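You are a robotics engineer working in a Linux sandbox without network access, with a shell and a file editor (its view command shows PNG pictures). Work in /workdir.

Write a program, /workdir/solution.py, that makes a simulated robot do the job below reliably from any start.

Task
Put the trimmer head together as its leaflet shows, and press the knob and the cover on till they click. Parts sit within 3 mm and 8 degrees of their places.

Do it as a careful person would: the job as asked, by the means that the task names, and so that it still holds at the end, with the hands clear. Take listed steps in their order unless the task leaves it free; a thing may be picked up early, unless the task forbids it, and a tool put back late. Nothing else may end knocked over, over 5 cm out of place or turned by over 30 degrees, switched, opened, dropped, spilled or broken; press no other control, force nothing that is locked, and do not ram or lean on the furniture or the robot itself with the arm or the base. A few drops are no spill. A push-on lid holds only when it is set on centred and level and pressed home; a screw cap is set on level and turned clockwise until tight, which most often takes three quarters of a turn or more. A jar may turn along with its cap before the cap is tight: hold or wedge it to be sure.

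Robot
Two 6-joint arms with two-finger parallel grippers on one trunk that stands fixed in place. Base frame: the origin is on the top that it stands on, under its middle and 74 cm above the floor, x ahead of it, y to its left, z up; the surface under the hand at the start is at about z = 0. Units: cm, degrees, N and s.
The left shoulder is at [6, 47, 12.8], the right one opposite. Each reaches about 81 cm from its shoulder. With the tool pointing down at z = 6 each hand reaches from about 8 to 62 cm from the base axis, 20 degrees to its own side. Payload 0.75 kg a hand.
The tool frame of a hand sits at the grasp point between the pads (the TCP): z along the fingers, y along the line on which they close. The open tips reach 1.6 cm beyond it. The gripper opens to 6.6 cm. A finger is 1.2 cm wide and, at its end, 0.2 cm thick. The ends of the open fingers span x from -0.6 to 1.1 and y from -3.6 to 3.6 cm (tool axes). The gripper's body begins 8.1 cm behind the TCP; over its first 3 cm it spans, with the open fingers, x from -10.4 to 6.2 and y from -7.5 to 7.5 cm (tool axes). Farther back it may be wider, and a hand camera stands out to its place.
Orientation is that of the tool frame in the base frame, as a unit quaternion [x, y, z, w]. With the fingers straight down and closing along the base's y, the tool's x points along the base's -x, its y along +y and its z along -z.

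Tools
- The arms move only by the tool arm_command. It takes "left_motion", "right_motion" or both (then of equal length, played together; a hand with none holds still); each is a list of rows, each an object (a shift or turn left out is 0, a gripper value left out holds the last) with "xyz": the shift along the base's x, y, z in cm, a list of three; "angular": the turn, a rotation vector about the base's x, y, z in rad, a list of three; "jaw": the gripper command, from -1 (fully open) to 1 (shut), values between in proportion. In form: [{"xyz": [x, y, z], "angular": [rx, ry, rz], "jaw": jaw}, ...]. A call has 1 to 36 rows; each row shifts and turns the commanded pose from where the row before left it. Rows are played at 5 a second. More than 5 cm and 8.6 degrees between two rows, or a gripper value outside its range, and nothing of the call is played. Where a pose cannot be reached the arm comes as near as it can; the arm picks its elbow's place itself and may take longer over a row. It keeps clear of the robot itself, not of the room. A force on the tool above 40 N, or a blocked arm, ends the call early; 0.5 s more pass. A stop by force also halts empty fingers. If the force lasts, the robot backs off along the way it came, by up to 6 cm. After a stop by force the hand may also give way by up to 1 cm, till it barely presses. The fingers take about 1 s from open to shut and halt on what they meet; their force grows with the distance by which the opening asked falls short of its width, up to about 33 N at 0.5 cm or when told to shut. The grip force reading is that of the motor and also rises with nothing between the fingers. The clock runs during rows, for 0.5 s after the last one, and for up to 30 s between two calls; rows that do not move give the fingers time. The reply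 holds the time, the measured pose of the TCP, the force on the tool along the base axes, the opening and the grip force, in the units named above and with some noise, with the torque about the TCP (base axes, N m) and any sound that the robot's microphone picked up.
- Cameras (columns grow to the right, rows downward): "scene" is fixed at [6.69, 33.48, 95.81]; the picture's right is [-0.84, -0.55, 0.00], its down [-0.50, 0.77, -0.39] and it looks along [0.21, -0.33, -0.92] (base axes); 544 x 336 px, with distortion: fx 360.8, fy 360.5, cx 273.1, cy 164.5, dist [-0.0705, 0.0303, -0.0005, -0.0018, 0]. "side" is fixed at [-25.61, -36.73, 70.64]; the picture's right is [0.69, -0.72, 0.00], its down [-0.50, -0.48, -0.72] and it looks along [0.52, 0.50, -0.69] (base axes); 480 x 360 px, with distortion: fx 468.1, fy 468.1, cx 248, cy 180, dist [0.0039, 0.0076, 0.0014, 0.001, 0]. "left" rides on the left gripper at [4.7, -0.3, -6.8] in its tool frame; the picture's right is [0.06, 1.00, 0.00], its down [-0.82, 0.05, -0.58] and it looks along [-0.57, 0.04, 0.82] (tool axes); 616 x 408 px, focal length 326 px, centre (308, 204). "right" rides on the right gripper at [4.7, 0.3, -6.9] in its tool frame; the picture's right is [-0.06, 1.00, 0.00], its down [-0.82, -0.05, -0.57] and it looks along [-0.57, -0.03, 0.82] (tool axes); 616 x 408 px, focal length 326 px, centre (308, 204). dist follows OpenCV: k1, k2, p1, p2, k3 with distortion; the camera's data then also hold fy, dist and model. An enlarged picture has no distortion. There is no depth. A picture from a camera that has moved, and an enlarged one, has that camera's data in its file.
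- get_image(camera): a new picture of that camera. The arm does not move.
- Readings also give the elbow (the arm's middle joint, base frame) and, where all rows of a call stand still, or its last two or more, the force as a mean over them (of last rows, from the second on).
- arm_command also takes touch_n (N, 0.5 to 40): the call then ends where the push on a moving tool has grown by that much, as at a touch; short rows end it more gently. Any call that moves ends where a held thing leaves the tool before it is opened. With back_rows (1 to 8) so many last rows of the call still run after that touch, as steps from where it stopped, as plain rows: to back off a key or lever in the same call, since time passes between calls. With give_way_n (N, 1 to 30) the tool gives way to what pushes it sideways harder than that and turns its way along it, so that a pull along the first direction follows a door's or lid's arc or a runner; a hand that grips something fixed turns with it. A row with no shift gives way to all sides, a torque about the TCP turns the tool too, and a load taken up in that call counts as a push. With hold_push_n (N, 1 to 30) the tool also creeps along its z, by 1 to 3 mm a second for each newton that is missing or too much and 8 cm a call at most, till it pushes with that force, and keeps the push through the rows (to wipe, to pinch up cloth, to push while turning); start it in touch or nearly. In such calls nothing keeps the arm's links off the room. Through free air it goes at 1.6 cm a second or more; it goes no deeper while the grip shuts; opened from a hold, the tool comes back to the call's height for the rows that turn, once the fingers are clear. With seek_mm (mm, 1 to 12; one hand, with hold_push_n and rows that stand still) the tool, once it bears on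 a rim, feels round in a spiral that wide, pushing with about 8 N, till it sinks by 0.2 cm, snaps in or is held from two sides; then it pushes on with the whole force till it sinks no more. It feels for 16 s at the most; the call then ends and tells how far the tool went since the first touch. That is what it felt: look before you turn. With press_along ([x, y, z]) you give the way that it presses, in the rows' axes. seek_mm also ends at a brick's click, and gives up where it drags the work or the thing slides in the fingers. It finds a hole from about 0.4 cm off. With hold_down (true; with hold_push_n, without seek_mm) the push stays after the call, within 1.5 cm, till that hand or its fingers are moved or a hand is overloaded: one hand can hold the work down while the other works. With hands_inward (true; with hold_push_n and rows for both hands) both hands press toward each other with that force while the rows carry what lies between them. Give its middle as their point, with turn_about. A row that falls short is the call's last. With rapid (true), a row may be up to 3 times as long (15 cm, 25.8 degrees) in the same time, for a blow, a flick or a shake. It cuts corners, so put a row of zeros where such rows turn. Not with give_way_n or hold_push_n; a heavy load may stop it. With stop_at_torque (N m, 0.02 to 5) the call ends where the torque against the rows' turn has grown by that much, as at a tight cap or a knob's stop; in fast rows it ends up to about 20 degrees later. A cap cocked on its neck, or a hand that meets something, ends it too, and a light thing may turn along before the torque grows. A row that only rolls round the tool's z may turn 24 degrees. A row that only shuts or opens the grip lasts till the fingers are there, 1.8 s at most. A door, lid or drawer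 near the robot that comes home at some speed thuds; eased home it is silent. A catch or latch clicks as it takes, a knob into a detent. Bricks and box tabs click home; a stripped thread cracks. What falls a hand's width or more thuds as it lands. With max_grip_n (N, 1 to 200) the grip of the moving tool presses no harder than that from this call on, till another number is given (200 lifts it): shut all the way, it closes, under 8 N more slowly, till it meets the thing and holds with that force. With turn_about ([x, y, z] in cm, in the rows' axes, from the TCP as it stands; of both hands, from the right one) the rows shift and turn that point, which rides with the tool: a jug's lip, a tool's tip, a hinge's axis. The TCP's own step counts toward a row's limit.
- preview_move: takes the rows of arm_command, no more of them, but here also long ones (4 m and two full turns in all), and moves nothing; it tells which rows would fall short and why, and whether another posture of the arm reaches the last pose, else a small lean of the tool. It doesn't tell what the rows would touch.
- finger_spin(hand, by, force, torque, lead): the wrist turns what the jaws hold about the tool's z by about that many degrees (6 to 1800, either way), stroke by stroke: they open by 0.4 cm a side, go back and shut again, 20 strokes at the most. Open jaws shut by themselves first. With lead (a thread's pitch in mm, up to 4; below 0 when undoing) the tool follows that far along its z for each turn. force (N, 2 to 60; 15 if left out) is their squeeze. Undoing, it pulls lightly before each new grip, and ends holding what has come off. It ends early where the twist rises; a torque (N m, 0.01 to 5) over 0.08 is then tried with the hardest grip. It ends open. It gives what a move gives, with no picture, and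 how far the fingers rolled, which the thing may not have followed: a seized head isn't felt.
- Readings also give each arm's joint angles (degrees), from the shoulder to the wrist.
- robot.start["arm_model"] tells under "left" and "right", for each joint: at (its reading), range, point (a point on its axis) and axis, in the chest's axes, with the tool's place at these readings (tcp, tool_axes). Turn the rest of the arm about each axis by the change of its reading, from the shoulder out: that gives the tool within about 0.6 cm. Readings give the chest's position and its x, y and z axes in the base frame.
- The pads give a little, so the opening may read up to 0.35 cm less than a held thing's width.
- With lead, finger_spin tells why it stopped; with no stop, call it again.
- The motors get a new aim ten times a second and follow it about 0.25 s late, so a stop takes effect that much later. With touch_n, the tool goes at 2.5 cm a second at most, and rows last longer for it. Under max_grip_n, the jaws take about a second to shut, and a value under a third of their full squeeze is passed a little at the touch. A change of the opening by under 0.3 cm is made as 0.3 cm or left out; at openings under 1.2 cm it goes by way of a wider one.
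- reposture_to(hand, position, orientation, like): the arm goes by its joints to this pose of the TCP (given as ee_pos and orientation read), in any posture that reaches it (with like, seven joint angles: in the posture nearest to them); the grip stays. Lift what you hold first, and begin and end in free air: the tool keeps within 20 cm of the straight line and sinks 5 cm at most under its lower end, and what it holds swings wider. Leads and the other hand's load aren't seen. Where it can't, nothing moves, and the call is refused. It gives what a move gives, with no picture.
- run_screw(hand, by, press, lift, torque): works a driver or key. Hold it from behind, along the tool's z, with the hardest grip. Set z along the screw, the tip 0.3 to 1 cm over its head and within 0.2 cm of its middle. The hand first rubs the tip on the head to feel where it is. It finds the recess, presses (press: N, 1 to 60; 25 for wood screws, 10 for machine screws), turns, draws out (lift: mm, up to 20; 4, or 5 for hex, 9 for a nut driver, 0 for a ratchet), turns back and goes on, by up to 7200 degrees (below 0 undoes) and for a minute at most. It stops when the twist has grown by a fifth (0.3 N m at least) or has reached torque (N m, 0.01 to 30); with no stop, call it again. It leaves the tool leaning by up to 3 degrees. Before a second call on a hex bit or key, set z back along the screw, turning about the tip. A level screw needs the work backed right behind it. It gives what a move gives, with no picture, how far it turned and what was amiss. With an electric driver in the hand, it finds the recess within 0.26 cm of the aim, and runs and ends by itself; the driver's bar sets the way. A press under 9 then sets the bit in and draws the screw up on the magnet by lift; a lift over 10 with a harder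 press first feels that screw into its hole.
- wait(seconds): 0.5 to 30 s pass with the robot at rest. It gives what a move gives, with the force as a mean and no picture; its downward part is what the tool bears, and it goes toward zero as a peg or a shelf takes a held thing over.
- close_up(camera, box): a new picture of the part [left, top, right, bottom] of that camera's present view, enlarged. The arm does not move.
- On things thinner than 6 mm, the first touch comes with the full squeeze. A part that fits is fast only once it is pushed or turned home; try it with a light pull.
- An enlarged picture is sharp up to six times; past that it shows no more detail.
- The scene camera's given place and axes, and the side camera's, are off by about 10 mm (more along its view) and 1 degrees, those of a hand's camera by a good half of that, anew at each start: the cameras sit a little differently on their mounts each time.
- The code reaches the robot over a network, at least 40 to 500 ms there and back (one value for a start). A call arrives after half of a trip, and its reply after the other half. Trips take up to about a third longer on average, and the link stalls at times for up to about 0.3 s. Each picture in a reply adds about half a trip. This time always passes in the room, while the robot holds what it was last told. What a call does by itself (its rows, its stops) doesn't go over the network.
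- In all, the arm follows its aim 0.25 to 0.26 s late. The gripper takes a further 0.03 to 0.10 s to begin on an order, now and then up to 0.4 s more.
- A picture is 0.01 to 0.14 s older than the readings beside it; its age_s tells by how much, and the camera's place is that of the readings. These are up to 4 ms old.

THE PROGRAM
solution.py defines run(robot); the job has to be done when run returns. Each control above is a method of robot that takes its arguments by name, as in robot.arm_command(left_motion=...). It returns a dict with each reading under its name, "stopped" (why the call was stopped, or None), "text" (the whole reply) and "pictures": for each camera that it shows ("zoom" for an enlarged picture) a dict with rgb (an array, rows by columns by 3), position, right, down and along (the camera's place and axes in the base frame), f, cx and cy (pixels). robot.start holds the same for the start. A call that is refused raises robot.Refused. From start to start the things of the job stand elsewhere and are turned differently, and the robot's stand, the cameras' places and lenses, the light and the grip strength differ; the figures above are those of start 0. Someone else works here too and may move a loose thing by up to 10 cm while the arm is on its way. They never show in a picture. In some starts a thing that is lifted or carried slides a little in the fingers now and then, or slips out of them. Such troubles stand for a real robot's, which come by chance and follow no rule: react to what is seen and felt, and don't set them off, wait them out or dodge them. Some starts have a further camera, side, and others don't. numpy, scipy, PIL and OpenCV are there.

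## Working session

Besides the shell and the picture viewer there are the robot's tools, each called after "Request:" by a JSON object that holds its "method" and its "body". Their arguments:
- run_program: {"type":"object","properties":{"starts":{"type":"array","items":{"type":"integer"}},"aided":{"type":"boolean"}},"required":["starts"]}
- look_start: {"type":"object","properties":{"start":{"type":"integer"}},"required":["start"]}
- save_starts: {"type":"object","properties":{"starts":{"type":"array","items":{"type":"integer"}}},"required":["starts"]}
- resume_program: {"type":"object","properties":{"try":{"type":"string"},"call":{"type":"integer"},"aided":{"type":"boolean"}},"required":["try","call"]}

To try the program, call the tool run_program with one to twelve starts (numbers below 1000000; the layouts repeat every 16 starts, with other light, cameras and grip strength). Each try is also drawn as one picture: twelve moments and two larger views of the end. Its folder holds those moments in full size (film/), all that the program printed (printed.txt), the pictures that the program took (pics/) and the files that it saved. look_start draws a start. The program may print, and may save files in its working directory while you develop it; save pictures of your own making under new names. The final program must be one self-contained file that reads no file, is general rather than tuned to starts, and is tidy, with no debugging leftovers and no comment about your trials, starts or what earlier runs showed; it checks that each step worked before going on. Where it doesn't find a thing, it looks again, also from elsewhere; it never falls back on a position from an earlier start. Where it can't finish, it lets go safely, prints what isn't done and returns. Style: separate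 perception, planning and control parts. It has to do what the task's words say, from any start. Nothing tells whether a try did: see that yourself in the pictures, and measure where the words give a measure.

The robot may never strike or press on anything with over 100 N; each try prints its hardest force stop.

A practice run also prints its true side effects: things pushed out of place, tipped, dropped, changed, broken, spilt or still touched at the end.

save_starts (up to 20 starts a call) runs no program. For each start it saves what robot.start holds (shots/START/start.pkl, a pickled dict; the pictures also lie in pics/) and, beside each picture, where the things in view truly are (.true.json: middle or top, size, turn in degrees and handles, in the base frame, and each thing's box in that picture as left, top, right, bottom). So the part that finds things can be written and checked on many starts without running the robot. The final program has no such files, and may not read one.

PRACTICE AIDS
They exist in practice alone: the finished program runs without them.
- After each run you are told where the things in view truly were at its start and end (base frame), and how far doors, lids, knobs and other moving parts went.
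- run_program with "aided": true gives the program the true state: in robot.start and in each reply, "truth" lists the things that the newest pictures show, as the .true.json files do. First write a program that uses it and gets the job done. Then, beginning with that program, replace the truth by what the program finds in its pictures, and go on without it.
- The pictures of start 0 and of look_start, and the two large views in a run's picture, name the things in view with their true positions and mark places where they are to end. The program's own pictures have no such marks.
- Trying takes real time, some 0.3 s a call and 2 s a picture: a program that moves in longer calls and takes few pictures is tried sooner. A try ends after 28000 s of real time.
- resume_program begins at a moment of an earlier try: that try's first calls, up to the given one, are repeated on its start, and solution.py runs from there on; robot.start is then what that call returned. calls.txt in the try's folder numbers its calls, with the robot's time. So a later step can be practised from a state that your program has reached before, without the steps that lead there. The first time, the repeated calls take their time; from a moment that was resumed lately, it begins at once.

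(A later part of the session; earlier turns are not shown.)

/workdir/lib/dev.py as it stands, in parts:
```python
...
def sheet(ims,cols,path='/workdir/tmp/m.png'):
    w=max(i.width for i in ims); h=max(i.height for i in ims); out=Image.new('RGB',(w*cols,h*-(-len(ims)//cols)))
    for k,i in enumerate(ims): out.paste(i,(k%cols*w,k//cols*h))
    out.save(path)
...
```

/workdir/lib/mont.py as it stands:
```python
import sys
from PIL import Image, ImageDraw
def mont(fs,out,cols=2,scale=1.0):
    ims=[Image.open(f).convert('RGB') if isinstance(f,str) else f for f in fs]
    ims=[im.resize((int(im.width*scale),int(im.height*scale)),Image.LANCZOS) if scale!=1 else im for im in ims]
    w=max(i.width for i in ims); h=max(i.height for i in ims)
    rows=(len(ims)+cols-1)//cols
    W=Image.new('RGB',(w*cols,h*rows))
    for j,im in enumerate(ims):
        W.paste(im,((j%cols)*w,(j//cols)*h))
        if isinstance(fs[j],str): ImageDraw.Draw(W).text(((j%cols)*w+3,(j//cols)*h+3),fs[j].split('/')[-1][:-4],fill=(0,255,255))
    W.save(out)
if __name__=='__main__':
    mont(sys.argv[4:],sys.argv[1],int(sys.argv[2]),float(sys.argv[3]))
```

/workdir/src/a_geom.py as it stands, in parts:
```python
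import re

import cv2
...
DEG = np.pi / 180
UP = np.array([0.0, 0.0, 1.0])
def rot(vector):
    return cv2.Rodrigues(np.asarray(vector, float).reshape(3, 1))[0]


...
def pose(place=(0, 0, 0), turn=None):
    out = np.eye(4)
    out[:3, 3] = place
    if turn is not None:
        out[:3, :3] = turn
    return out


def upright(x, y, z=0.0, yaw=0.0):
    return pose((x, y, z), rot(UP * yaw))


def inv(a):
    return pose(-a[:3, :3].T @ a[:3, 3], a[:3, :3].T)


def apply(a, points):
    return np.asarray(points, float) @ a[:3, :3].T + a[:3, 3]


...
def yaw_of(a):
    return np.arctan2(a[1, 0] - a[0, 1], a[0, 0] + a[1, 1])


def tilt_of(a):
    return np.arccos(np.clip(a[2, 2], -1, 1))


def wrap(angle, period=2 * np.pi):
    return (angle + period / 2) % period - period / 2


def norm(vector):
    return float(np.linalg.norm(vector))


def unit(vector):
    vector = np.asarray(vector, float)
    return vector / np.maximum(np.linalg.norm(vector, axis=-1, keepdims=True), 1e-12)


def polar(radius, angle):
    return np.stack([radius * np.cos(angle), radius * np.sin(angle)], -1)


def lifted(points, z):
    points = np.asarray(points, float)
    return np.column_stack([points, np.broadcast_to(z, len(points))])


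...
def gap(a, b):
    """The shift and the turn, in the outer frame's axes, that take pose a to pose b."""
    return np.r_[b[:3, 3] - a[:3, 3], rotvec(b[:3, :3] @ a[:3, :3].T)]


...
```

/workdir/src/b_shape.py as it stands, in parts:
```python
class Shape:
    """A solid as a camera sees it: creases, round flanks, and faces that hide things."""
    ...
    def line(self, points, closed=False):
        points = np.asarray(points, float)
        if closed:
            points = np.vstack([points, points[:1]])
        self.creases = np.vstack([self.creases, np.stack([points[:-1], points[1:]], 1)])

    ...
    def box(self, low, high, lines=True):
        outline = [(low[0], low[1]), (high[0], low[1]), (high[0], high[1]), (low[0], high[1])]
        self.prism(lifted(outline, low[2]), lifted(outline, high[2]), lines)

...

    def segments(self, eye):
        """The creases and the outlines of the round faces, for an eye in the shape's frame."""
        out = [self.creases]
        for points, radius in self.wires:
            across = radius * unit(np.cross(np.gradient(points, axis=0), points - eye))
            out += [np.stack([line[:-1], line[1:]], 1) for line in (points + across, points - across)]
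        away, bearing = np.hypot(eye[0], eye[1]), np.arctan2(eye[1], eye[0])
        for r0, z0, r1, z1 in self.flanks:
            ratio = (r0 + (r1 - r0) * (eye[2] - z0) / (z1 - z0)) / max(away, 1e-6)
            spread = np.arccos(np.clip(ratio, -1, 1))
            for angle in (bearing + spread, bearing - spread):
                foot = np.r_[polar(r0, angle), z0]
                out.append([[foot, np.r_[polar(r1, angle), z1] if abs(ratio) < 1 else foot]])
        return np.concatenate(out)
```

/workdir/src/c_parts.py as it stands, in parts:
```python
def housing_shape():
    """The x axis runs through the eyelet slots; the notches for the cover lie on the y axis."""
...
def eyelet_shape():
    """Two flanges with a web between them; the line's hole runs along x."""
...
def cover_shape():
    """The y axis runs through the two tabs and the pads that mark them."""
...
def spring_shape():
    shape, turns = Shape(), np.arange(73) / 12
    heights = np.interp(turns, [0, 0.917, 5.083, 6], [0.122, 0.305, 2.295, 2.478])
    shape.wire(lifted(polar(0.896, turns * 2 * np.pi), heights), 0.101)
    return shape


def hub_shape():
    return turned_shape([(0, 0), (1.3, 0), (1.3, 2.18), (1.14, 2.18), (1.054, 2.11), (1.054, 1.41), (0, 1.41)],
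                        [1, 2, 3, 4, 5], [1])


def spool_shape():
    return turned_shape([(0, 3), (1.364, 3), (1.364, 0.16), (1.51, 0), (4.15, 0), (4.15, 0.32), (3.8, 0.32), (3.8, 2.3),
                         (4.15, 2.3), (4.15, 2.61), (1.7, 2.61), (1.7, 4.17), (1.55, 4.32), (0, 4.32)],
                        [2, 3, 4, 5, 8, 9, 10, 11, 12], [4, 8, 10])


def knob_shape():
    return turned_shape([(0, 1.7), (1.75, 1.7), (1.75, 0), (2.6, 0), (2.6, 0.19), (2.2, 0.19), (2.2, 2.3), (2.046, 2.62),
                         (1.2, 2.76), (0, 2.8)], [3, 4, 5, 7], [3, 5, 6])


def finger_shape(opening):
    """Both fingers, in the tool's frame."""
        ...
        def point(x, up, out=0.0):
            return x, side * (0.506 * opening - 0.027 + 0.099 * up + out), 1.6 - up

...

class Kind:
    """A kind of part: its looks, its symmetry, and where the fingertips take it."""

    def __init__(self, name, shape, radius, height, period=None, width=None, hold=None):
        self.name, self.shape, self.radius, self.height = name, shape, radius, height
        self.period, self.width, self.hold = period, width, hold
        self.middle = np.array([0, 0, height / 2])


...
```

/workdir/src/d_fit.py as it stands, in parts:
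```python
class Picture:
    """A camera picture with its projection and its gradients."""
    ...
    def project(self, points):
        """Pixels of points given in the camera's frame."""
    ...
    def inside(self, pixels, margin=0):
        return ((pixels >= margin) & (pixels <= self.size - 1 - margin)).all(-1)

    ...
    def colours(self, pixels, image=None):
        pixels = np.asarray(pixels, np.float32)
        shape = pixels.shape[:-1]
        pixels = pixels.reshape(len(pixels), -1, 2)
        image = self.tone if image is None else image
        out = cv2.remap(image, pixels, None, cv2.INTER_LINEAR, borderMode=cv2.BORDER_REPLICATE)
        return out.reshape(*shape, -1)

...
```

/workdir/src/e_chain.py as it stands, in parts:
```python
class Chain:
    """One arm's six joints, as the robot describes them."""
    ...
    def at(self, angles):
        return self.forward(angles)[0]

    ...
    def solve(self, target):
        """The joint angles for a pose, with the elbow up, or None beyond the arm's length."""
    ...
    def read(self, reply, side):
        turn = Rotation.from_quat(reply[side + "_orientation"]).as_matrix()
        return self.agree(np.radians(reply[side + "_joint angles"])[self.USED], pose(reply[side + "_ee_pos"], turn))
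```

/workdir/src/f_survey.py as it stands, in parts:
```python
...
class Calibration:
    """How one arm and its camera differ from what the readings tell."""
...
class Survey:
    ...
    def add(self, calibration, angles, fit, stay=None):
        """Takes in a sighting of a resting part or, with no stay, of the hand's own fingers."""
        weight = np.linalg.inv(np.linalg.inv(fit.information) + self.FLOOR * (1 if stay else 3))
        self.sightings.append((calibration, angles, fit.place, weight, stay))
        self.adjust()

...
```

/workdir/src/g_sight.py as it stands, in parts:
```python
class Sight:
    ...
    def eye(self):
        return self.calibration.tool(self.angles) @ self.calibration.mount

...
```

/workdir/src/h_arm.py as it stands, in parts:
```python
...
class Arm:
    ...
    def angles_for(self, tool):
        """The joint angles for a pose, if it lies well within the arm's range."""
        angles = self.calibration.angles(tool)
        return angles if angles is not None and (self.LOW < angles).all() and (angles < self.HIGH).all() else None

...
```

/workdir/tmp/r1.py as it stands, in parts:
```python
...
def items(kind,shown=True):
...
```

View /workdir/tmp/m.png

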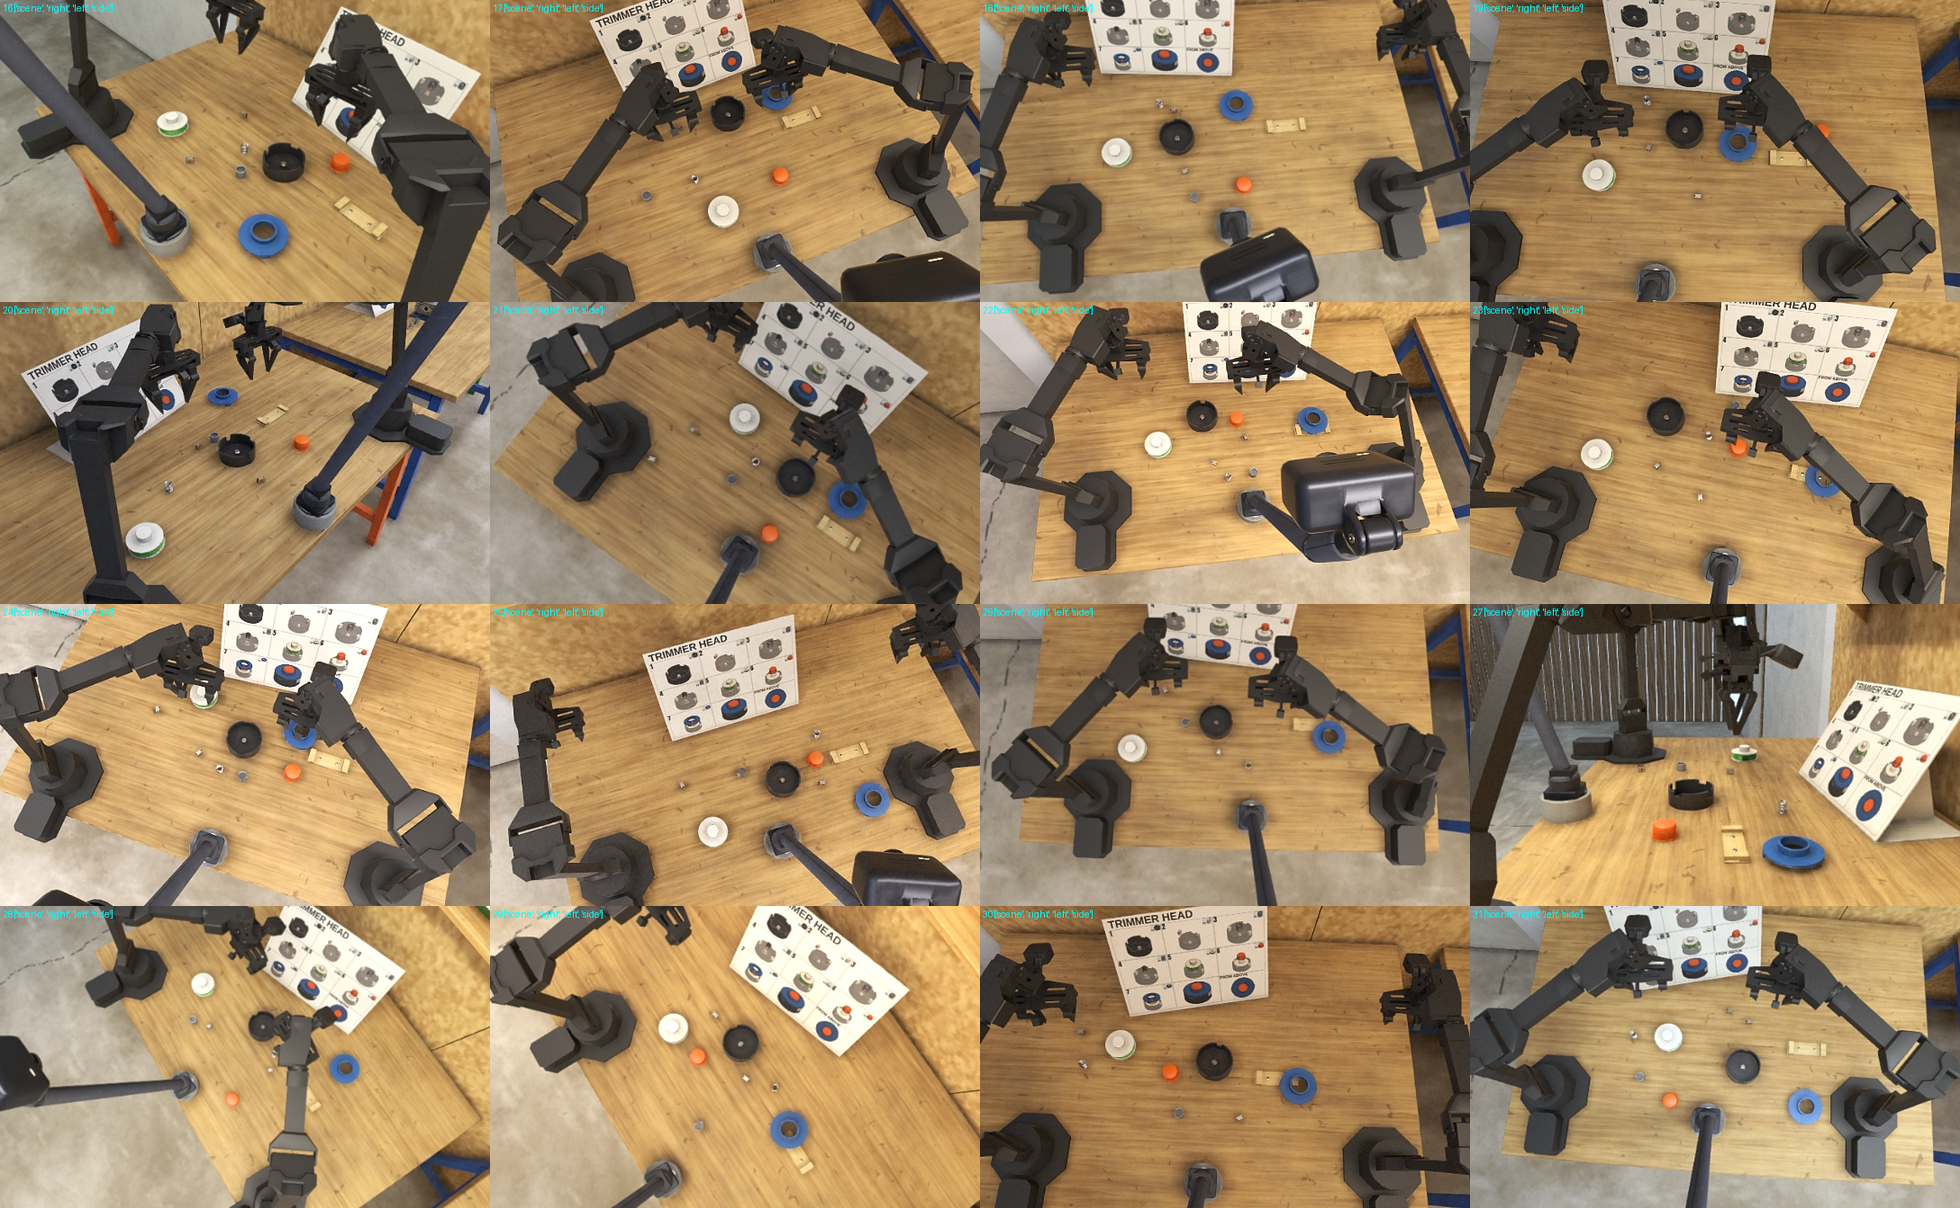

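```bash
cd /workdir && python3 - <<'E'
exec(open('/workdir/lib/dev.py').read())
def hull():
    s=Shape(); s.box((-3.5,-7.5,-12),(3.5,7.5,-8.1)); s.box((-10.4,-3,-14),(6.2,3,-8.1)); return s
ims=[]
for s,cam,side in((27,'scene','left'),(20,'scene','right'),(19,'scene','left'),(17,'scene','right'),(0,'side','left'),(22,'scene','right')):
    st=pickle.load(open(f'shots/{s}/start.pkl','rb')); p=Picture(st['pictures'][cam]); ch=Chain(st,side); T=ch.at(ch.read(st,side)); pl=inv(p.told)@T
    c=p.project(apply(pl,(0,0,-8))); r=17*p.focal[0]/pl[2,3]; box=[c[0]-r,c[1]-r,c[0]+r,c[1]+r]; k=500/(2*r)
    im=Image.fromarray((255*(p.rgb/255)**.6).astype(np.uint8)).transform((500,500),Image.EXTENT,box,Image.BICUBIC); d=ImageDraw.Draw(im)
    for a,b in np.vstack([hull().creases,finger_shape(6.6).creases]):
        u=(p.project(apply(pl,[a,b]))+.5-box[:2])*k; d.line(u.ravel().tolist(),fill=(0,255,0))
    ims.append(im)
sheet(ims,3)
E
```

```text
(no output)
```

View /workdir/tmp/m.png

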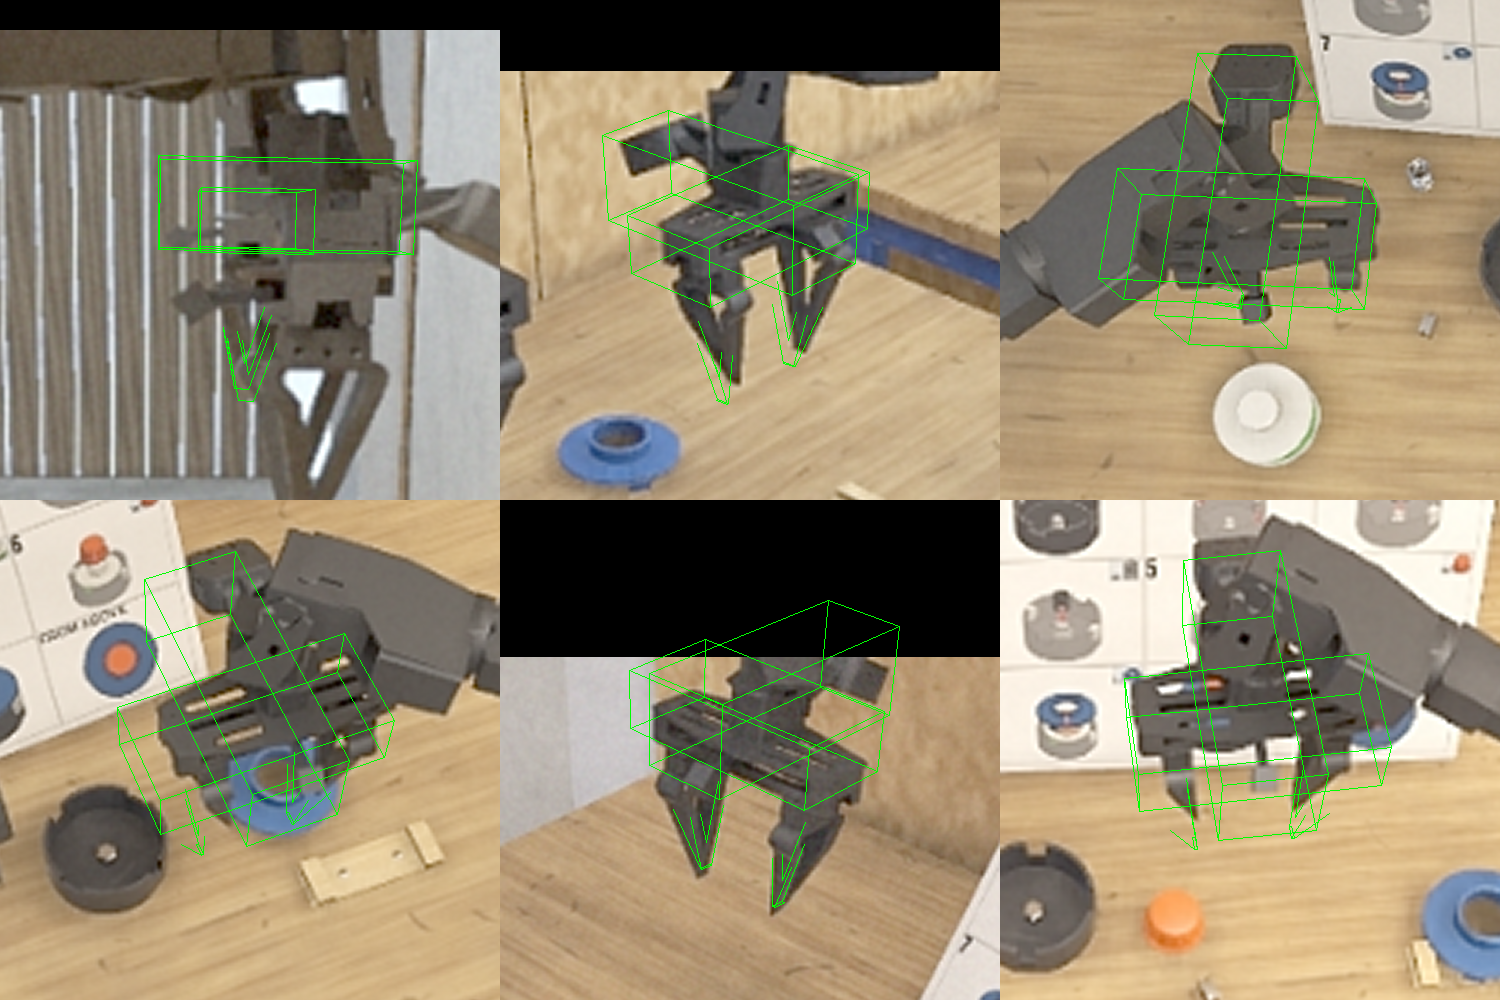

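```bash
cd /workdir && python3 - <<'E'
s=open('src/a_geom.py').read()
s=s.replace('''def inv(a):''','''def raised(a, height):
    return pose(UP * height) @ a


def inv(a):''')
s=s.replace('''def wrap(''','''def lean_of(tool):
    return np.pi - tilt_of(tool)


def wrap(''')
open('src/a_geom.py','w').write(s)

s=open('src/b_shape.py').read()
s=s.replace('''    def segments(self, eye):''','''    def add(self, other, place):
        """Takes in another shape; one with round flanks must share this one's axis."""
        self.creases = np.vstack([self.creases, apply(place, other.creases)])
        self.faces = np.vstack([self.faces, apply(place, other.faces)])
        self.wires += [(apply(place, points), radius) for points, radius in other.wires]
        self.flanks += [(r0, z0 + place[2, 3], r1, z1 + place[2, 3]) for r0, z0, r1, z1 in other.flanks]

    def segments(self, eye):''')
open('src/b_shape.py','w').write(s)

s=open('src/c_parts.py').read()
s=s[:s.index('class Kind')]+'''def hand_hull(opening):
    """Points all over the hand's outside, in the tool's frame."""
    sections = [(0, 0.51, 0.16), (0.7, 0.7, 0.41), (1.4, 0.9, 0.67), (2.2, 1.12, 0.95), (3, 1.35, 1.24), (4, 1.62, 1.6),
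                (5.5, 2.8, 2.3), (7.5, 2.9, 2.2)]
    points = [(0.36 - 0.077 * up + along * half, side * (opening / 2 + 0.1 * up + out), 1.6 - up)
              for up, half, thick in sections for along in (-1, 0, 1) for side in (1, -1) for out in (0, thick)]
    for xs, ys, zs in [((-3.5, 0, 3.5), (-7.7, -4, 0, 4, 7.7), (-7.8, -12)), ((-10.6, -7), (-2.7, 2.7), (-9, -14)),
                       ((4, 6.4), (-1.4, 1.4), (-6, -9)), ((-4.5, 4.5), (-4.5, 4.5), (-17, -23))]:
        points += itertools.product(xs, ys, zs)
    return np.array(points)


TIP = np.array([0.33, 0, 1.6])
WIDEST = 6.6


class Grasp:
    """A way to hold a part: its pose in the tool's frame, and its width between the pads."""

    def __init__(self, tips, width, yaw=0.0, lean=0.0, play=1.0):
        turn = rot(UP * yaw) @ rot([0, lean, 0]) @ np.diag([-1.0, 1, -1])
        self.hold = inv(pose(np.add(tips, 0.4 * abs(np.sin(lean)) * UP) - turn @ TIP, turn))
        self.width, self.opening = width, min(width + 2 * play, WIDEST)


def grasps(tips, width, yaws=(0,), most=50, play=1.0):
    """Grasps that lean by up to so many degrees about the line on which the fingers close."""
    return [Grasp(tips, width, yaw * DEG, lean * DEG, play) for yaw in yaws for lean in range(-most, most + 1, 10)]


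def spins(count):
    return [upright(0, 0, 0, 2 * np.pi * k / count) for k in range(count)]


class Kind:
    """A kind of part.

    bulk: rings (inner radius, outer radius, foot, top) that enclose it
    alike: the poses in which it is the same as in its own
    period: the turn about its axis after which it looks the same; None for any
    seats: its poses in the housing's frame
    entry: how far above its seat it first meets the other parts
    """

    def __init__(self, name, shape, colour, bulk, alike, holds, period=None, seats=(), entry=0.0, flips=False):
        self.name, self.shape, self.colour, self.bulk = name, shape, colour, np.array(bulk, float)
        self.grasps, self.period, self.seats, self.entry = holds, period, seats, entry
        self.radius, self.height = self.bulk[:, 1].max(), self.bulk[:, 3].max()
        self.middle = UP * self.height / 2
        flip = pose(UP * self.height, rot([np.pi, 0, 0]))
        self.alike = alike + [flip @ other for other in alike] * flips
        self.hull = np.vstack([lifted(polar(radius, np.arange(16) * np.pi / 8), z)
                               for _, radius, foot, top in bulk for z in (foot, top)] + [np.zeros(3)])


HOUSING = Kind("housing", housing_shape(), "black", [(4.65, 5.2, 0, 3.8), (0, 5.2, 0, 0.4), (0, 0.86, 0, 1.56)], spins(2),
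               sum((grasps([*polar(5.0, at * DEG), 2.1], 0.4, [at + 90, at - 90], 30, 0.7) for at in (30, 58, 122, 150)), []),
               np.pi)
EYELET = Kind("eyelet", eyelet_shape(), "metal", [(0, 1.0, 0, 1.8)], spins(2),
              grasps(0.6 * UP, 0.975, [90]) + grasps(0.6 * UP, 2.0), np.pi,
              [upright(4.85, 0, 2.0), upright(-4.85, 0, 2.0)], 1.8, flips=True)
HUB = Kind("hub", hub_shape(), "metal", [(0, 1.3, 0, 2.2)], spins(24), grasps(0.8 * UP, 2.6, play=0.8),
           None, [upright(0, 0, 0.4)], 1.16)
SPRING = Kind("spring", spring_shape(), "metal", [(0, 1.0, 0, 2.6)], spins(24), grasps(1.2 * UP, 2.0, play=0.8),
              2 * np.pi, [upright(0, 0, 1.81)], 0.77, flips=True)
SPOOL = Kind("spool", spool_shape(), "white", [(0, 4.15, 0, 2.6), (0, 1.7, 0, 4.3)], spins(24), grasps(2.95 * UP, 3.4, most=40),
             None, [upright(0, 0, 0.95)], 3.46)
KNOB = Kind("knob", knob_shape(), "orange", [(0, 2.6, 0, 0.2), (0, 2.2, 0, 2.8)], spins(24), grasps(0.9 * UP, 4.4),
            None, [upright(0, 0, 3.56)], 1.75)
COVER = Kind("cover", cover_shape(), "blue", [(0, 5.2, 0, 1.3), (0, 2.7, 0, 2.6)], spins(2),
             grasps(1.6 * UP, 5.4, range(0, 180, 30), 40), np.pi, [upright(0, 0, 3.0)], 2.3)
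STEPS = [(kind, seat) for kind in (EYELET, HUB, SPRING, SPOOL, KNOB, COVER) for seat in kind.seats]
'''
open('src/c_parts.py','w').write(s)
s=open('src/a_geom.py').read().replace('import re\n','import itertools\nimport re\n'); open('src/a_geom.py','w').write(s)
E
cat > src/h_bench.py <<'E'


# ----------------------------------------------------------------------------
# Planning
# ----------------------------------------------------------------------------

class Part:
    """A part that lies loose at `rest`, sits in the housing at `seat`, or, with neither, is held or yet to be found."""

    def __init__(self, kind, housing=None):
        self.kind, self.housing = kind, housing
        self.rest = self.seat = None

    @property
    def place(self):
        if self.seat is None:
            return self.rest
        return None if self.housing.rest is None else self.housing.rest @ self.seat


class Bench:
    """What is known of the things on the bench."""

    POST = np.array([(0, 6, 0, 10), (0, 3.5, 0, 80)], float)
    ARM_BASE = np.array([(0, 10.3, 0, 2.5), (0, 6.5, 0, 18)], float)
    BUMP = np.array([(0, 0.7, 0, 1.5)], float)

    def __init__(self, shoulders):
        self.housing = Part(HOUSING)
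        self.parts = [self.housing] + [Part(kind, self.housing) for kind, _ in STEPS]
        self.fixtures = [(np.eye(4), self.POST)] + [(upright(*at[:2]), self.ARM_BASE) for at in shoulders]
        self.leaflet, self.bumps = None, np.zeros((0, 2))

    @property
    def seated(self):
        return [part for part in self.parts if part.seat is not None]

    def loose(self, kind):
        return [part for part in self.parts if part.kind is kind and part.seat is None]

    def steps_left(self):
        return [(kind, seat) for kind, seat in STEPS
                if not any(part.kind is kind and norm(part.seat[:2, 3] - seat[:2, 3]) < 2 for part in self.seated)]

    def shape_of(self, part):
        """A part's shape, the housing's together with all that sits in it."""
        if part is not self.housing:
            return part.kind.shape
        shape = Shape()
        for kind, place in [(HOUSING, np.eye(4))] + [(other.kind, other.seat) for other in self.seated]:
            shape.add(kind.shape, place)
        return shape

    def others(self, part):
        """The parts in known places, less this one and what sits in it."""
        return [other for other in self.parts if other.place is not None and other is not part
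                and not (part is self.housing and other.seat is not None)]

    def gaps(self, points, skip=None):
        """How far each point is from the top, the leaflet and each other thing: a row for each thing."""
        rows = [points[:, 2]]
        if self.leaflet is not None:
            x, y, z = apply(inv(self.leaflet), points).T
            rows.append(np.max([(LEAFLET_SLOPE * z - x) / np.hypot(1, LEAFLET_SLOPE), np.abs(y) - LEAFLET_HALF_WIDTH,
                                z - LEAFLET_HEIGHT, x - 20], axis=0) - 0.7)
        for place, bulk in self.fixtures + [(part.place, part.kind.bulk) for part in self.others(skip)]:
            x, y, z = apply(inv(place), points).T[:, :, None]
            inner, outer, foot, top = bulk.T
            across = np.maximum(np.where(inner > 0, inner - np.hypot(x, y), -np.inf), np.hypot(x, y) - outer)
            along = np.maximum(foot - z, z - top)
            outside = np.hypot(np.maximum(across, 0), np.maximum(along, 0))
            rows.append((outside + np.minimum(np.maximum(across, along), 0)).min(1))
        return np.array(rows)


def hand_down(yaw, lean=(0, 0)):
    """The tool's axes with the fingers down, turned by yaw, and then leant about the base's x and y."""
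    return rot([*lean, 0]) @ rot(UP * yaw) @ np.diag([-1.0, 1, -1])


def ranked(options):
    """Options of the form (cost, ...), the cheapest first and without the impossible ones."""
    return sorted((option for option in options if np.isfinite(option[0])), key=lambda option: option[0])


class Planner:
    """Chooses arms, grasps, viewpoints and ways that the arms can reach and that keep clear of things."""

    RELAY = 7.0

    def __init__(self, bench, arms):
        self.bench, self.arms = bench, arms

    def cost(self, arm, tool, hull, skip=None, rise=0.0, room=0.1):
        """How awkward a pose is, from which the tool must be able to rise by `rise`."""
        angles = arm.angles_for(tool) if lean_of(tool) < 62 * DEG else None
        above = arm.angles_for(raised(tool, rise)) if rise and angles is not None else angles
        if above is None:
            return np.inf
        gaps = self.bench.gaps(apply(tool, hull), skip).min(1)
        if gaps.min() < room:
            return np.inf
        stretch = max(0.0, 45 * DEG - above[2]) / (12 * DEG)
        return ((lean_of(tool) / 0.22) ** 2 + (angles[5] / 1.8) ** 2 + stretch ** 2
                + 1.5 * (np.maximum(room + 1.8 - gaps[1:], 0) ** 2).sum())

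    def outlooks(self, arm, point, distance, slant=25 * DEG, room=2.5, sways=(0,)):
        """Poses in which the hand's camera sees a point from a distance, `slant` off the tool's axis."""
        out = point[:2] - arm.chain.shoulder[:2]
        bearing = np.arctan2(out[1], out[0])
        ray = np.array([-np.sin(slant), 0, np.cos(slant)])
        hull, options = hand_hull(WIDEST), []
        for yaw, reach, sway in itertools.product(np.arange(-150, 151, 30), (-20, 0, 15, 30, 45), sways):
            turn = hand_down(bearing + yaw * DEG, polar(reach * DEG, bearing - np.pi / 2) + polar(sway * DEG, bearing))
            tool = pose(point - turn @ (arm.calibration.mount[:3, 3] + distance * ray), turn)
            oblique = np.arccos(-(turn @ ray)[2])
            options.append((self.cost(arm, tool, hull, room=room) + (oblique / 0.4) ** 2, tool))
        return ranked(options)

    def outlook(self, point, distances, arms=None, **how):
        """The best arm and pose for a look at a point, from the first distance that allows one."""
        for distance in distances:
            for _, arm, tool in ranked((cost, arm, tool) for arm in arms or self.arms
                                       for cost, tool in self.outlooks(arm, point, distance, **how)[:1]):
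                return arm, tool
        return None, None

    def picks(self, part):
        """Each arm's best pose for each grasp of a loose part."""
        options, rise = [], part.kind.height / 2 + 2
        for arm, grasp in itertools.product(self.arms, part.kind.grasps):
            hull = hand_hull(grasp.opening)
            tools = [part.rest @ alike @ inv(grasp.hold) for alike in part.kind.alike]
            options += ranked((self.cost(arm, tool, hull, part, rise), arm, grasp, tool) for tool in tools)[:2]
        return ranked(options)

    def seating(self, arm, kind, hold, width, seat):
        """The cost of fitting a part that is held like this, and its best pose in the housing's frame."""
        hull, options = hand_hull(width), []
        for alike in kind.alike:
            tool = self.bench.housing.rest @ seat @ alike @ inv(hold)
            if lean_of(tool) < 17 * DEG:
                options.append((self.cost(arm, tool, hull, rise=kind.entry + 1.5, room=0.05), seat @ alike))
        return (ranked(options) or [(np.inf, None)])[0]

    def fitters(self, kind, seat):
        """The arms that can fit a part well, and the most that fitting it may cost before a relay is better."""
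        level = [grasp for grasp in kind.grasps if lean_of(grasp.hold) < 11 * DEG]
        costs = [min(self.seating(arm, kind, grasp.hold, grasp.width, seat)[0] for grasp in level) for arm in self.arms]
        most = min(costs) + self.RELAY
        return [arm for arm, cost in zip(self.arms, costs) if cost < most - 1], most

    def stagings(self, part, fitters):
        """Free places on the bench that one of these arms reaches with ease, the best first."""
        x, y = (axis.ravel() for axis in np.meshgrid(np.arange(12, 50, 1.5), np.arange(-36, 36.1, 1.5)))
        spots = lifted(np.column_stack([x, y]), 1.0)
        free = self.bench.gaps(spots, part)[1:].min(0)
        if len(self.bench.bumps):
            free = np.minimum(free, np.linalg.norm(spots[:, None, :2] - self.bench.bumps, axis=2).min(1) + 1)
        free -= part.kind.radius
        extent = 5.0 if part.kind is HOUSING else 0.0
        strain = np.min([self.strain(arm, spots, extent) for arm in fitters], axis=0)
        costs = strain + np.maximum(4.5 - free, 0) ** 2 + np.linalg.norm(spots - self.bench.housing_at, axis=1) / 15
        return [(cost, spot[:2]) for cost, spot in ranked(zip(np.where(free > 1.5, costs, np.inf), spots))]

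    @staticmethod
    def strain(arm, spots, extent):
        out = spots[:, :2] - arm.chain.shoulder[:2]
        reach = np.linalg.norm(out, axis=1)
        swing = np.abs(np.arctan2(out[:, 1], out[:, 0])) + extent / reach
        beyond = np.max([reach + extent - 51, 28 - reach + extent, (swing - 66 * DEG) * reach, 0 * reach], axis=0)
        return np.where(beyond < 6, (beyond / 3) ** 2, np.inf)

    def staging(self, arm, part, hold, opening, fitters):
        """Where a held part can be stood upright for one of these arms to take it on; None if nowhere."""
        hull, options = hand_hull(opening), []
        stands = [spin @ alike for spin in spins(12) for alike in part.kind.alike if alike[0, 0] > 0.999]
        steep = min(lean_of(stand @ inv(hold)) for stand in stands) - 35 * DEG
        reached = [option for option in self.stagings(part, fitters)
                   if norm(option[1] - arm.chain.shoulder[:2]) < 58 + 20 * np.sin(steep + 35 * DEG)]
        for cost, spot in reached[:60:2]:
            for stand in stands:
                place = upright(*spot) @ stand
                if steep > 0:
                    place = self.tipped(part.kind, place, place @ inv(hold), min(steep, 18 * DEG))
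                options.append((cost + self.cost(arm, place @ inv(hold), hull, part, 2.5), place))
        return (ranked(options) or [(np.inf, None)])[0][1]

    @staticmethod
    def tipped(kind, place, tool, angle):
        """A part's pose on the edge of its foot, tipped so that the tool leans less."""
        tipped = pose(place[:3, 3], rot(unit(np.cross(tool[:3, 2], -UP)) * angle) @ place[:3, :3])
        return raised(tipped, -apply(tipped, kind.hull)[:, 2].min())

    def routes(self, part, seat, fitters, most):
        """The picks of a part from which it can go on, to its seat or else by way of a staging place."""
        options = []
        for cost, arm, grasp, tool in self.picks(part):
            onward = np.inf if seat is None else self.seating(arm, part.kind, grasp.hold, grasp.width, seat)[0]
            options.append((cost + min(onward, most), arm, grasp, tool, onward < most))
        for _, arm, grasp, tool, direct in ranked(options):
            if direct or self.staging(arm, part, grasp.hold, grasp.opening, fitters) is not None:
                yield arm, grasp, tool

    def way(self, arm, goal, hull, skip=None):
        """The joint angles at the corners of the lowest way to a pose that keeps its distance from all things."""
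        def gaps(angles):
            return self.bench.gaps(apply(arm.calibration.tool(angles), hull), skip).min(1)

        def above(angles, height):
            tool = arm.calibration.tool(angles)
            rise = height - apply(tool, hull)[:, 2].min()
            inward = unit((arm.chain.shoulder - tool[:3, 3]) * (1, 1, 0))
            higher = (arm.angles_for(pose(UP * rise + inward * back) @ tool) for back in range(20) if rise > 0.3)
            return next((other for other in higher if other is not None), angles)

        start, end = arm.angles, arm.calibration.angles(goal)
        need, options = np.minimum(np.minimum(gaps(start), gaps(end)), 2.0) - 0.2, []
        for height in (0, 3.5, 5, 6.5, 8.5, 11, 15, 20, 28):
            corners = [start, above(start, height), above(end, height), end]
            path = [angles for a, b in zip(corners, corners[1:]) for angles in arm.between(a, b, 1.8)]
            options.append((max((need - gaps(angles)).max() for angles in path), corners))
            if options[-1][0] <= 0:
                break
        corners = ranked(options)[0][1]
        return [b for a, b in zip(corners, corners[1:]) if b is not a]
E
git init -q 2>/dev/null; python3 - <<'E'
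exec(open('/workdir/lib/dev.py').read())
import time
st=pickle.load(open('/workdir/shots/0/start.pkl','rb')); ch=Chain(st,'left'); T=pose((30,10,5),hand_down(0))
t=time.time()
for _ in range(300): ch.solve(T)
print((time.time()-t)/300)
t=time.time()
for _ in range(300): ch.at(np.ones(6))
print((time.time()-t)/300)
E
```

```text
0.0005975484848022461
0.0001151132583618164
```

```bash
cd /workdir && rm -rf .git && cat > src/i_arm.py <<'E'


# ----------------------------------------------------------------------------
# Control
# ----------------------------------------------------------------------------

class Setback(Exception):
    """Something went otherwise than planned; the job looks again and goes on."""


class Arm:
    """Moves one arm so that its tool truly gets where it should, in spite of the joints' friction."""

    LAG = np.radians([0.27, 0.52, 0.3, 0, 0, 0])
    GRAIN = np.radians([0.2, 0.25, 0.25, 0, 0, 0])
    STIFFNESS = np.array([4300, 26500, 22700, 1040, 3700, 1040])
    LOW, HIGH = np.radians([-60, -60, 26, -80, 20, -160]), np.radians([60, 67, 168, 80, 122, 160])
    FLICK = np.radians([0, 0, 0, 0, 0, 1.5])

    def __init__(self, robot, side):
        self.robot, self.side, self.chain = robot, side, Chain(robot.start, side)
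        self.inward = -np.sign(self.chain.shoulder[1] * self.chain.axes[0, 2])
        self.take(robot.start)
        self.bias, self.sounds, self.refused = np.zeros(6), [], []
        self.aim = self.angles + self.sag(self.angles)
        tool = self.chain.at(self.aim)
        if lean_of(tool) < 3 * DEG:
            self.aim = self.chain.solve(pose(tool[:3, 3], hand_down(yaw_of(tool[:3, :3] @ hand_down(0)))))
        told = Picture(robot.start["pictures"][side]).told
        self.calibration = Calibration(self.chain, inv(self.chain.at(self.angles)) @ told)

    def take(self, reply):
        self.reply, self.angles = reply, self.chain.read(reply, self.side)
        self.opening = reply[self.side + "_gripper_width"]

    @property
    def tool(self):
        return self.calibration.tool(self.angles)

    def sag(self, angles):
        """How far the aim must lie above the joints to bear the arm's weight."""
        reach = 30.6 * np.sin(angles[1] + 0.195) + 30 * np.sin(angles[1] + angles[2])
        return self.bias + np.radians([0, -0.021 * reach, -0.5, 0, 0, 0])

    def angles_for(self, tool):
        """The joint angles for a pose, if it lies well within the arm's range."""
        angles = self.calibration.angles(tool)
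        if angles is None or abs(angles[0]) > 74 * DEG or (angles < self.LOW)[1:].any() or (angles > self.HIGH)[1:].any():
            return None
        return None if any(np.abs(angles - other).max() < 8 * DEG for other in self.refused) else angles

    def between(self, a, b, pace, easing=False):
        """Joint angles from a to b, with the wrist going steadily round the shoulder."""
        chain, zeros = self.chain, self.calibration.zeros
        x, y, z = np.transpose([apply(chain.at(angles + zeros), chain.wrist) - chain.shoulder for angles in (a, b)])
        first, last = np.column_stack([np.hypot(x, y), np.arctan2(y, x), z])
        length = max(norm((last - first) * (1, first[0], 1)), norm(gap(chain.at(a), chain.at(b))[:3]))
        count = int((1.3 if easing else 1) * max(length / pace, np.abs(b - a).max() / 0.13)) + 1
        shares, path = np.arange(1, count + 1) / count, []
        for share in np.sin(shares * np.pi / 2) if easing else shares:
            blend, (radius, bearing, height) = a + share * (b - a), first + share * (last - first)
            turn = chain.at(blend + zeros)[:3, :3]
            angles = chain.solve(pose(chain.shoulder + np.r_[polar(radius, bearing), height] - turn @ chain.wrist, turn))
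            path.append(blend if angles is None else blend + wrap(angles - zeros - blend))
        return path

    def play(self, aims, opening=None, **options):
        """Sends joint aims as rows."""
        rows = []
        for aim in aims:
            step = gap(self.chain.at(self.aim), self.chain.at(aim))
            pieces = int(max(norm(step[:3]) / 4.9, norm(step[3:]) / 0.145)) + 1
            rows += [{"xyz": (step[:3] / pieces).tolist(), "angular": (step[3:] / pieces).tolist()}] * pieces
            self.aim = aim
        if opening is not None:
            rows[0] = dict(rows[0], jaw=float(np.clip(1 - 2 * opening / WIDEST, -1, 1)))
        for first in range(0, len(rows), 36):
            self.take(self.robot.arm_command(**{self.side + "_motion": rows[first:first + 36]}, **options))
            self.sounds += re.findall(r"heard: (.*)", self.reply["text"])
            short = "out of reach" in self.reply["text"]
            if short:
                self.refused.append(self.aim)
            if short or self.reply["stopped"]:
                self.aim = self.angles + self.sag(self.angles)
                raise Setback(f"the {self.side} arm stopped: {self.reply['stopped'] or 'out of reach'}")

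    def follow(self, path, opening=None, free=True):
        """Takes the joints along a path, each led by as much as its friction holds it back.

        In free air, what they then miss goes into the bias.
        """
        steps = np.diff([self.angles, *path], axis=0)
        ways = np.sign(steps) * (np.abs(steps).sum(0) > self.GRAIN)
        aims = [angles + self.sag(angles) + self.LAG * way for angles, way in zip(path, ways)]
        self.play(aims + [aims[-1] + self.FLICK, aims[-1]], opening)
        if free:
            gain = np.r_[0.5 * np.abs(ways[-1, :3]), 0.3, 0.3, 0.3]
            self.bias = np.clip(self.bias + gain * np.clip(path[-1] - self.angles, -DEG, DEG), -1.5 * DEG, 1.5 * DEG)

    def travel(self, corners, pace=3.5, opening=None, free=True):
        legs = zip([self.angles] + corners, corners)
        self.follow([angles for a, b in legs for angles in self.between(a, b, pace, easing=True)], opening, free)

    def solve(self, target):
        angles = self.calibration.angles(target)
        if angles is None:
            raise Setback(f"a pose is beyond the {self.side} arm")
        return angles

    def go(self, target, pace, opening=None, free=True):
        self.travel([self.solve(target)], pace, opening, free)

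    def trimmed(self, target, point):
        """Angles for a pose, with the wrist making up for steps too small for the large joints."""
        goal = self.solve(target)
        stuck = np.where(np.abs(goal - self.angles) > self.GRAIN, 0, self.angles - goal)
        jacobian = self.chain.jacobian(goal, point)[[0, 1, 5]]
        return goal + stuck - np.r_[0, 0, 0, np.linalg.lstsq(jacobian[:, 3:], jacobian @ stuck, rcond=None)[0]]

    def miss(self, target, point=TIP):
        return apply(target, point) - apply(self.tool, point)

    def settle(self, target, point=TIP, within=0.1, height=0.25, tries=8, free=True):
        """Corrects till a point of the tool is where the pose has it."""
        for _ in range(tries):
            miss = self.miss(target, point)
            if norm(miss[:2]) < within and abs(miss[2]) < height:
                break
            self.follow([self.trimmed(target, point)] * 2, free=free)

    def press(self, target, point, force):
        """Pushes straight down at a point of the tool, by aiming each joint beyond the pose as its spring needs."""
        angles = self.solve(target)
        torques = -force * self.chain.jacobian(angles, point)[2]
        aim = angles + self.sag(angles) + torques / self.STIFFNESS + self.LAG * np.clip(torques / 50, -1, 1)
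        self.play([self.aim + share * (aim - self.aim) for share in (0.34, 0.67, 1, 1)])

    def jaws(self, opening, force=200):
        self.play([self.aim] * 6, opening, max_grip_n=force)
E
rm src/h_arm.py; sed -i '/self.inward = /d' src/i_arm.py; sed -i 's/LOW, HIGH = np.radians(\[-60, -60, 26, -80, 20, -160\]), np.radians(\[60, 67, 168, 80, 122, 160\])/LOW, HIGH = np.radians([-74, -60, 26, -80, 20, -160]), np.radians([74, 67, 168, 80, 122, 160])/; s/if angles is None or abs(angles\[0\]) > 74 \* DEG or (angles < self.LOW)\[1:\].any() or (angles > self.HIGH)\[1:\].any():/if angles is None or (angles < self.LOW).any() or (angles > self.HIGH).any():/' src/i_arm.py
python3 - <<'E'
exec(open('/workdir/lib/dev.py').read())
import collections
D=collections.defaultdict(list)
pts={'trimmer head housing':[(2.5,0,.4),(0,2.5,.4),(-2.5,0,.4),(0,-2.5,.4)],'wound spool':[(3,0,2.6),(0,3,2.6),(0,0,4.3)],'bump knob':[(0,0,2.8)],'spool cover':[(4,0,1.3),(0,4,1.3),(-4,0,1.3)],'drive hub':[(0,0,1.8)],'line eyelet':[(0,0,1.8)],'bump spring':[(0,0,1.3)]}
for s in range(32):
    st=pickle.load(open(f'shots/{s}/start.pkl','rb'))
    for cam in ('scene','side'):
        if cam not in st['pictures']: continue
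        p=Picture(st['pictures'][cam]); l=np.log(cv2.GaussianBlur(p.rgb.astype(np.float32),(0,0),.8)+8); c=np.dstack([l[...,1],l[...,0]-l[...,1],l[...,2]-l[...,1]])
        g=np.stack(np.meshgrid(np.arange(5,45,1.),np.arange(-30,30,1.)),-1).reshape(-1,2); u=p.project(apply(inv(p.told),lifted(g,0))); v=p.colours(u[p.inside(u)],c); v=v.reshape(-1,3); w=np.median(v[v[:,2]<-.25],0); D['wood'].append(w)
        for t in json.load(open(f'shots/{s}/pics/000_{cam}.true.json'))['things']:
            if t['name'] in pts and t['size'][0]<20:
                b=np.array(t['box']); m=(b[:2]+b[2:])/2; h=(b[2:]-b[:2])*.3; r=c[int(m[1]-h[1]):int(m[1]+h[1])+1,int(m[0]-h[0]):int(m[0]+h[0])+1].reshape(-1,3)
                if len(r): D[t['name']].append((np.median(r,0) if t['size'][0]>3 else r[r[:,2].argmax()])-w)
for k,v in D.items(): print(k,len(v),*np.percentile(v,[10,50,90],axis=0).T.round(2))
E
```

```text
Traceback (most recent call last):
  File "<stdin>", line 13, in <module>
KeyError: 'box'
```

```bash
cd /workdir && python3 - <<'E'
exec(open('/workdir/lib/dev.py').read())
import collections
D=collections.defaultdict(list)
for s in range(32):
    st=pickle.load(open(f'shots/{s}/start.pkl','rb'))
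    for cam in ('scene','side'):
        if cam not in st['pictures']: continue
        p=Picture(st['pictures'][cam]); l=np.log(cv2.GaussianBlur(p.rgb.astype(np.float32),(0,0),.8)+8); c=np.dstack([l[...,1],l[...,0]-l[...,1],l[...,2]-l[...,1]])
        g=np.stack(np.meshgrid(np.arange(5,45,1.),np.arange(-30,30,1.)),-1).reshape(-1,2); u=p.project(apply(inv(p.told),lifted(g,0))); v=p.colours(u[p.inside(u)],c); v=v.reshape(-1,3); w=np.median(v[v[:,2]<-.25],0); D['wood'].append(w)
        for t in json.load(open(f'shots/{s}/pics/000_{cam}.true.json'))['things']:
            if 'box' in t:
                b=np.array(t['box']); m=(b[:2]+b[2:])/2; h=(b[2:]-b[:2])*.3; r=c[max(0,int(m[1]-h[1])):int(m[1]+h[1])+1,max(0,int(m[0]-h[0])):int(m[0]+h[0])+1].reshape(-1,3)
                if len(r): D[t['name'] if t['size'][0]<20 else 'leaflet'].append((np.median(r,0) if t['size'][0]>3 else r[r[:,2].argmax()])-w)
            elif s<3: print(t)
for k,v in D.items(): print(k,len(v),*np.percentile(v,[5,50,95],axis=0).T.round(2))
E
```

```text
{'name': 'line eyelet', 'centre': [47.8, 16.3, 0.9], 'size': [1.0, 2.0, 1.8], 'yaw': 1.0, 'tilt': 0, 'foot_top_z': [0.0, 1.8]}
{'name': 'spool cover', 'centre': [43.9, -19.7, 1.3], 'size': [10.4, 10.4, 2.6], 'yaw': -31.0, 'tilt': 0, 'foot_top_z': [0.0, 2.6]}
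wood 64 [4.81 4.99 5.18] [0.19 0.24 0.29] [-0.51 -0.44 -0.37]
trimmer head housing 64 [-1.24 -1.06 -0.79] [-0.19 -0.16 -0.14] [0.35 0.39 0.42]
line eyelet 125 [-0.29  0.09  0.5 ] [-0.21 -0.14 -0.04] [0.16 0.32 0.39]
drive hub 61 [-0.69 -0.3  -0.1 ] [-0.24 -0.2  -0.17] [0.37 0.41 0.44]
bump spring 62 [-0.18  0.15  0.38] [-0.21 -0.17 -0.12] [0.32 0.37 0.4 ]
wound spool 64 [0.09 0.39 0.46] [-0.22 -0.2  -0.17] [0.32 0.35 0.38]
bump knob 63 [-0.59 -0.22 -0.1 ] [0.29 0.48 0.57] [-0.52 -0.33 -0.11]
spool cover 61 [-0.72 -0.56 -0.37] [-0.63 -0.5  -0.21] [0.41 0.77 0.86]
leaflet 58 [-0.66  0.31  0.4 ] [-0.2  -0.18 -0.15] [0.32 0.35 0.38]
trimmer line spool 1 [-0.42 -0.42 -0.42] [-0.23 -0.23 -0.23] [0.41 0.41 0.41]
```

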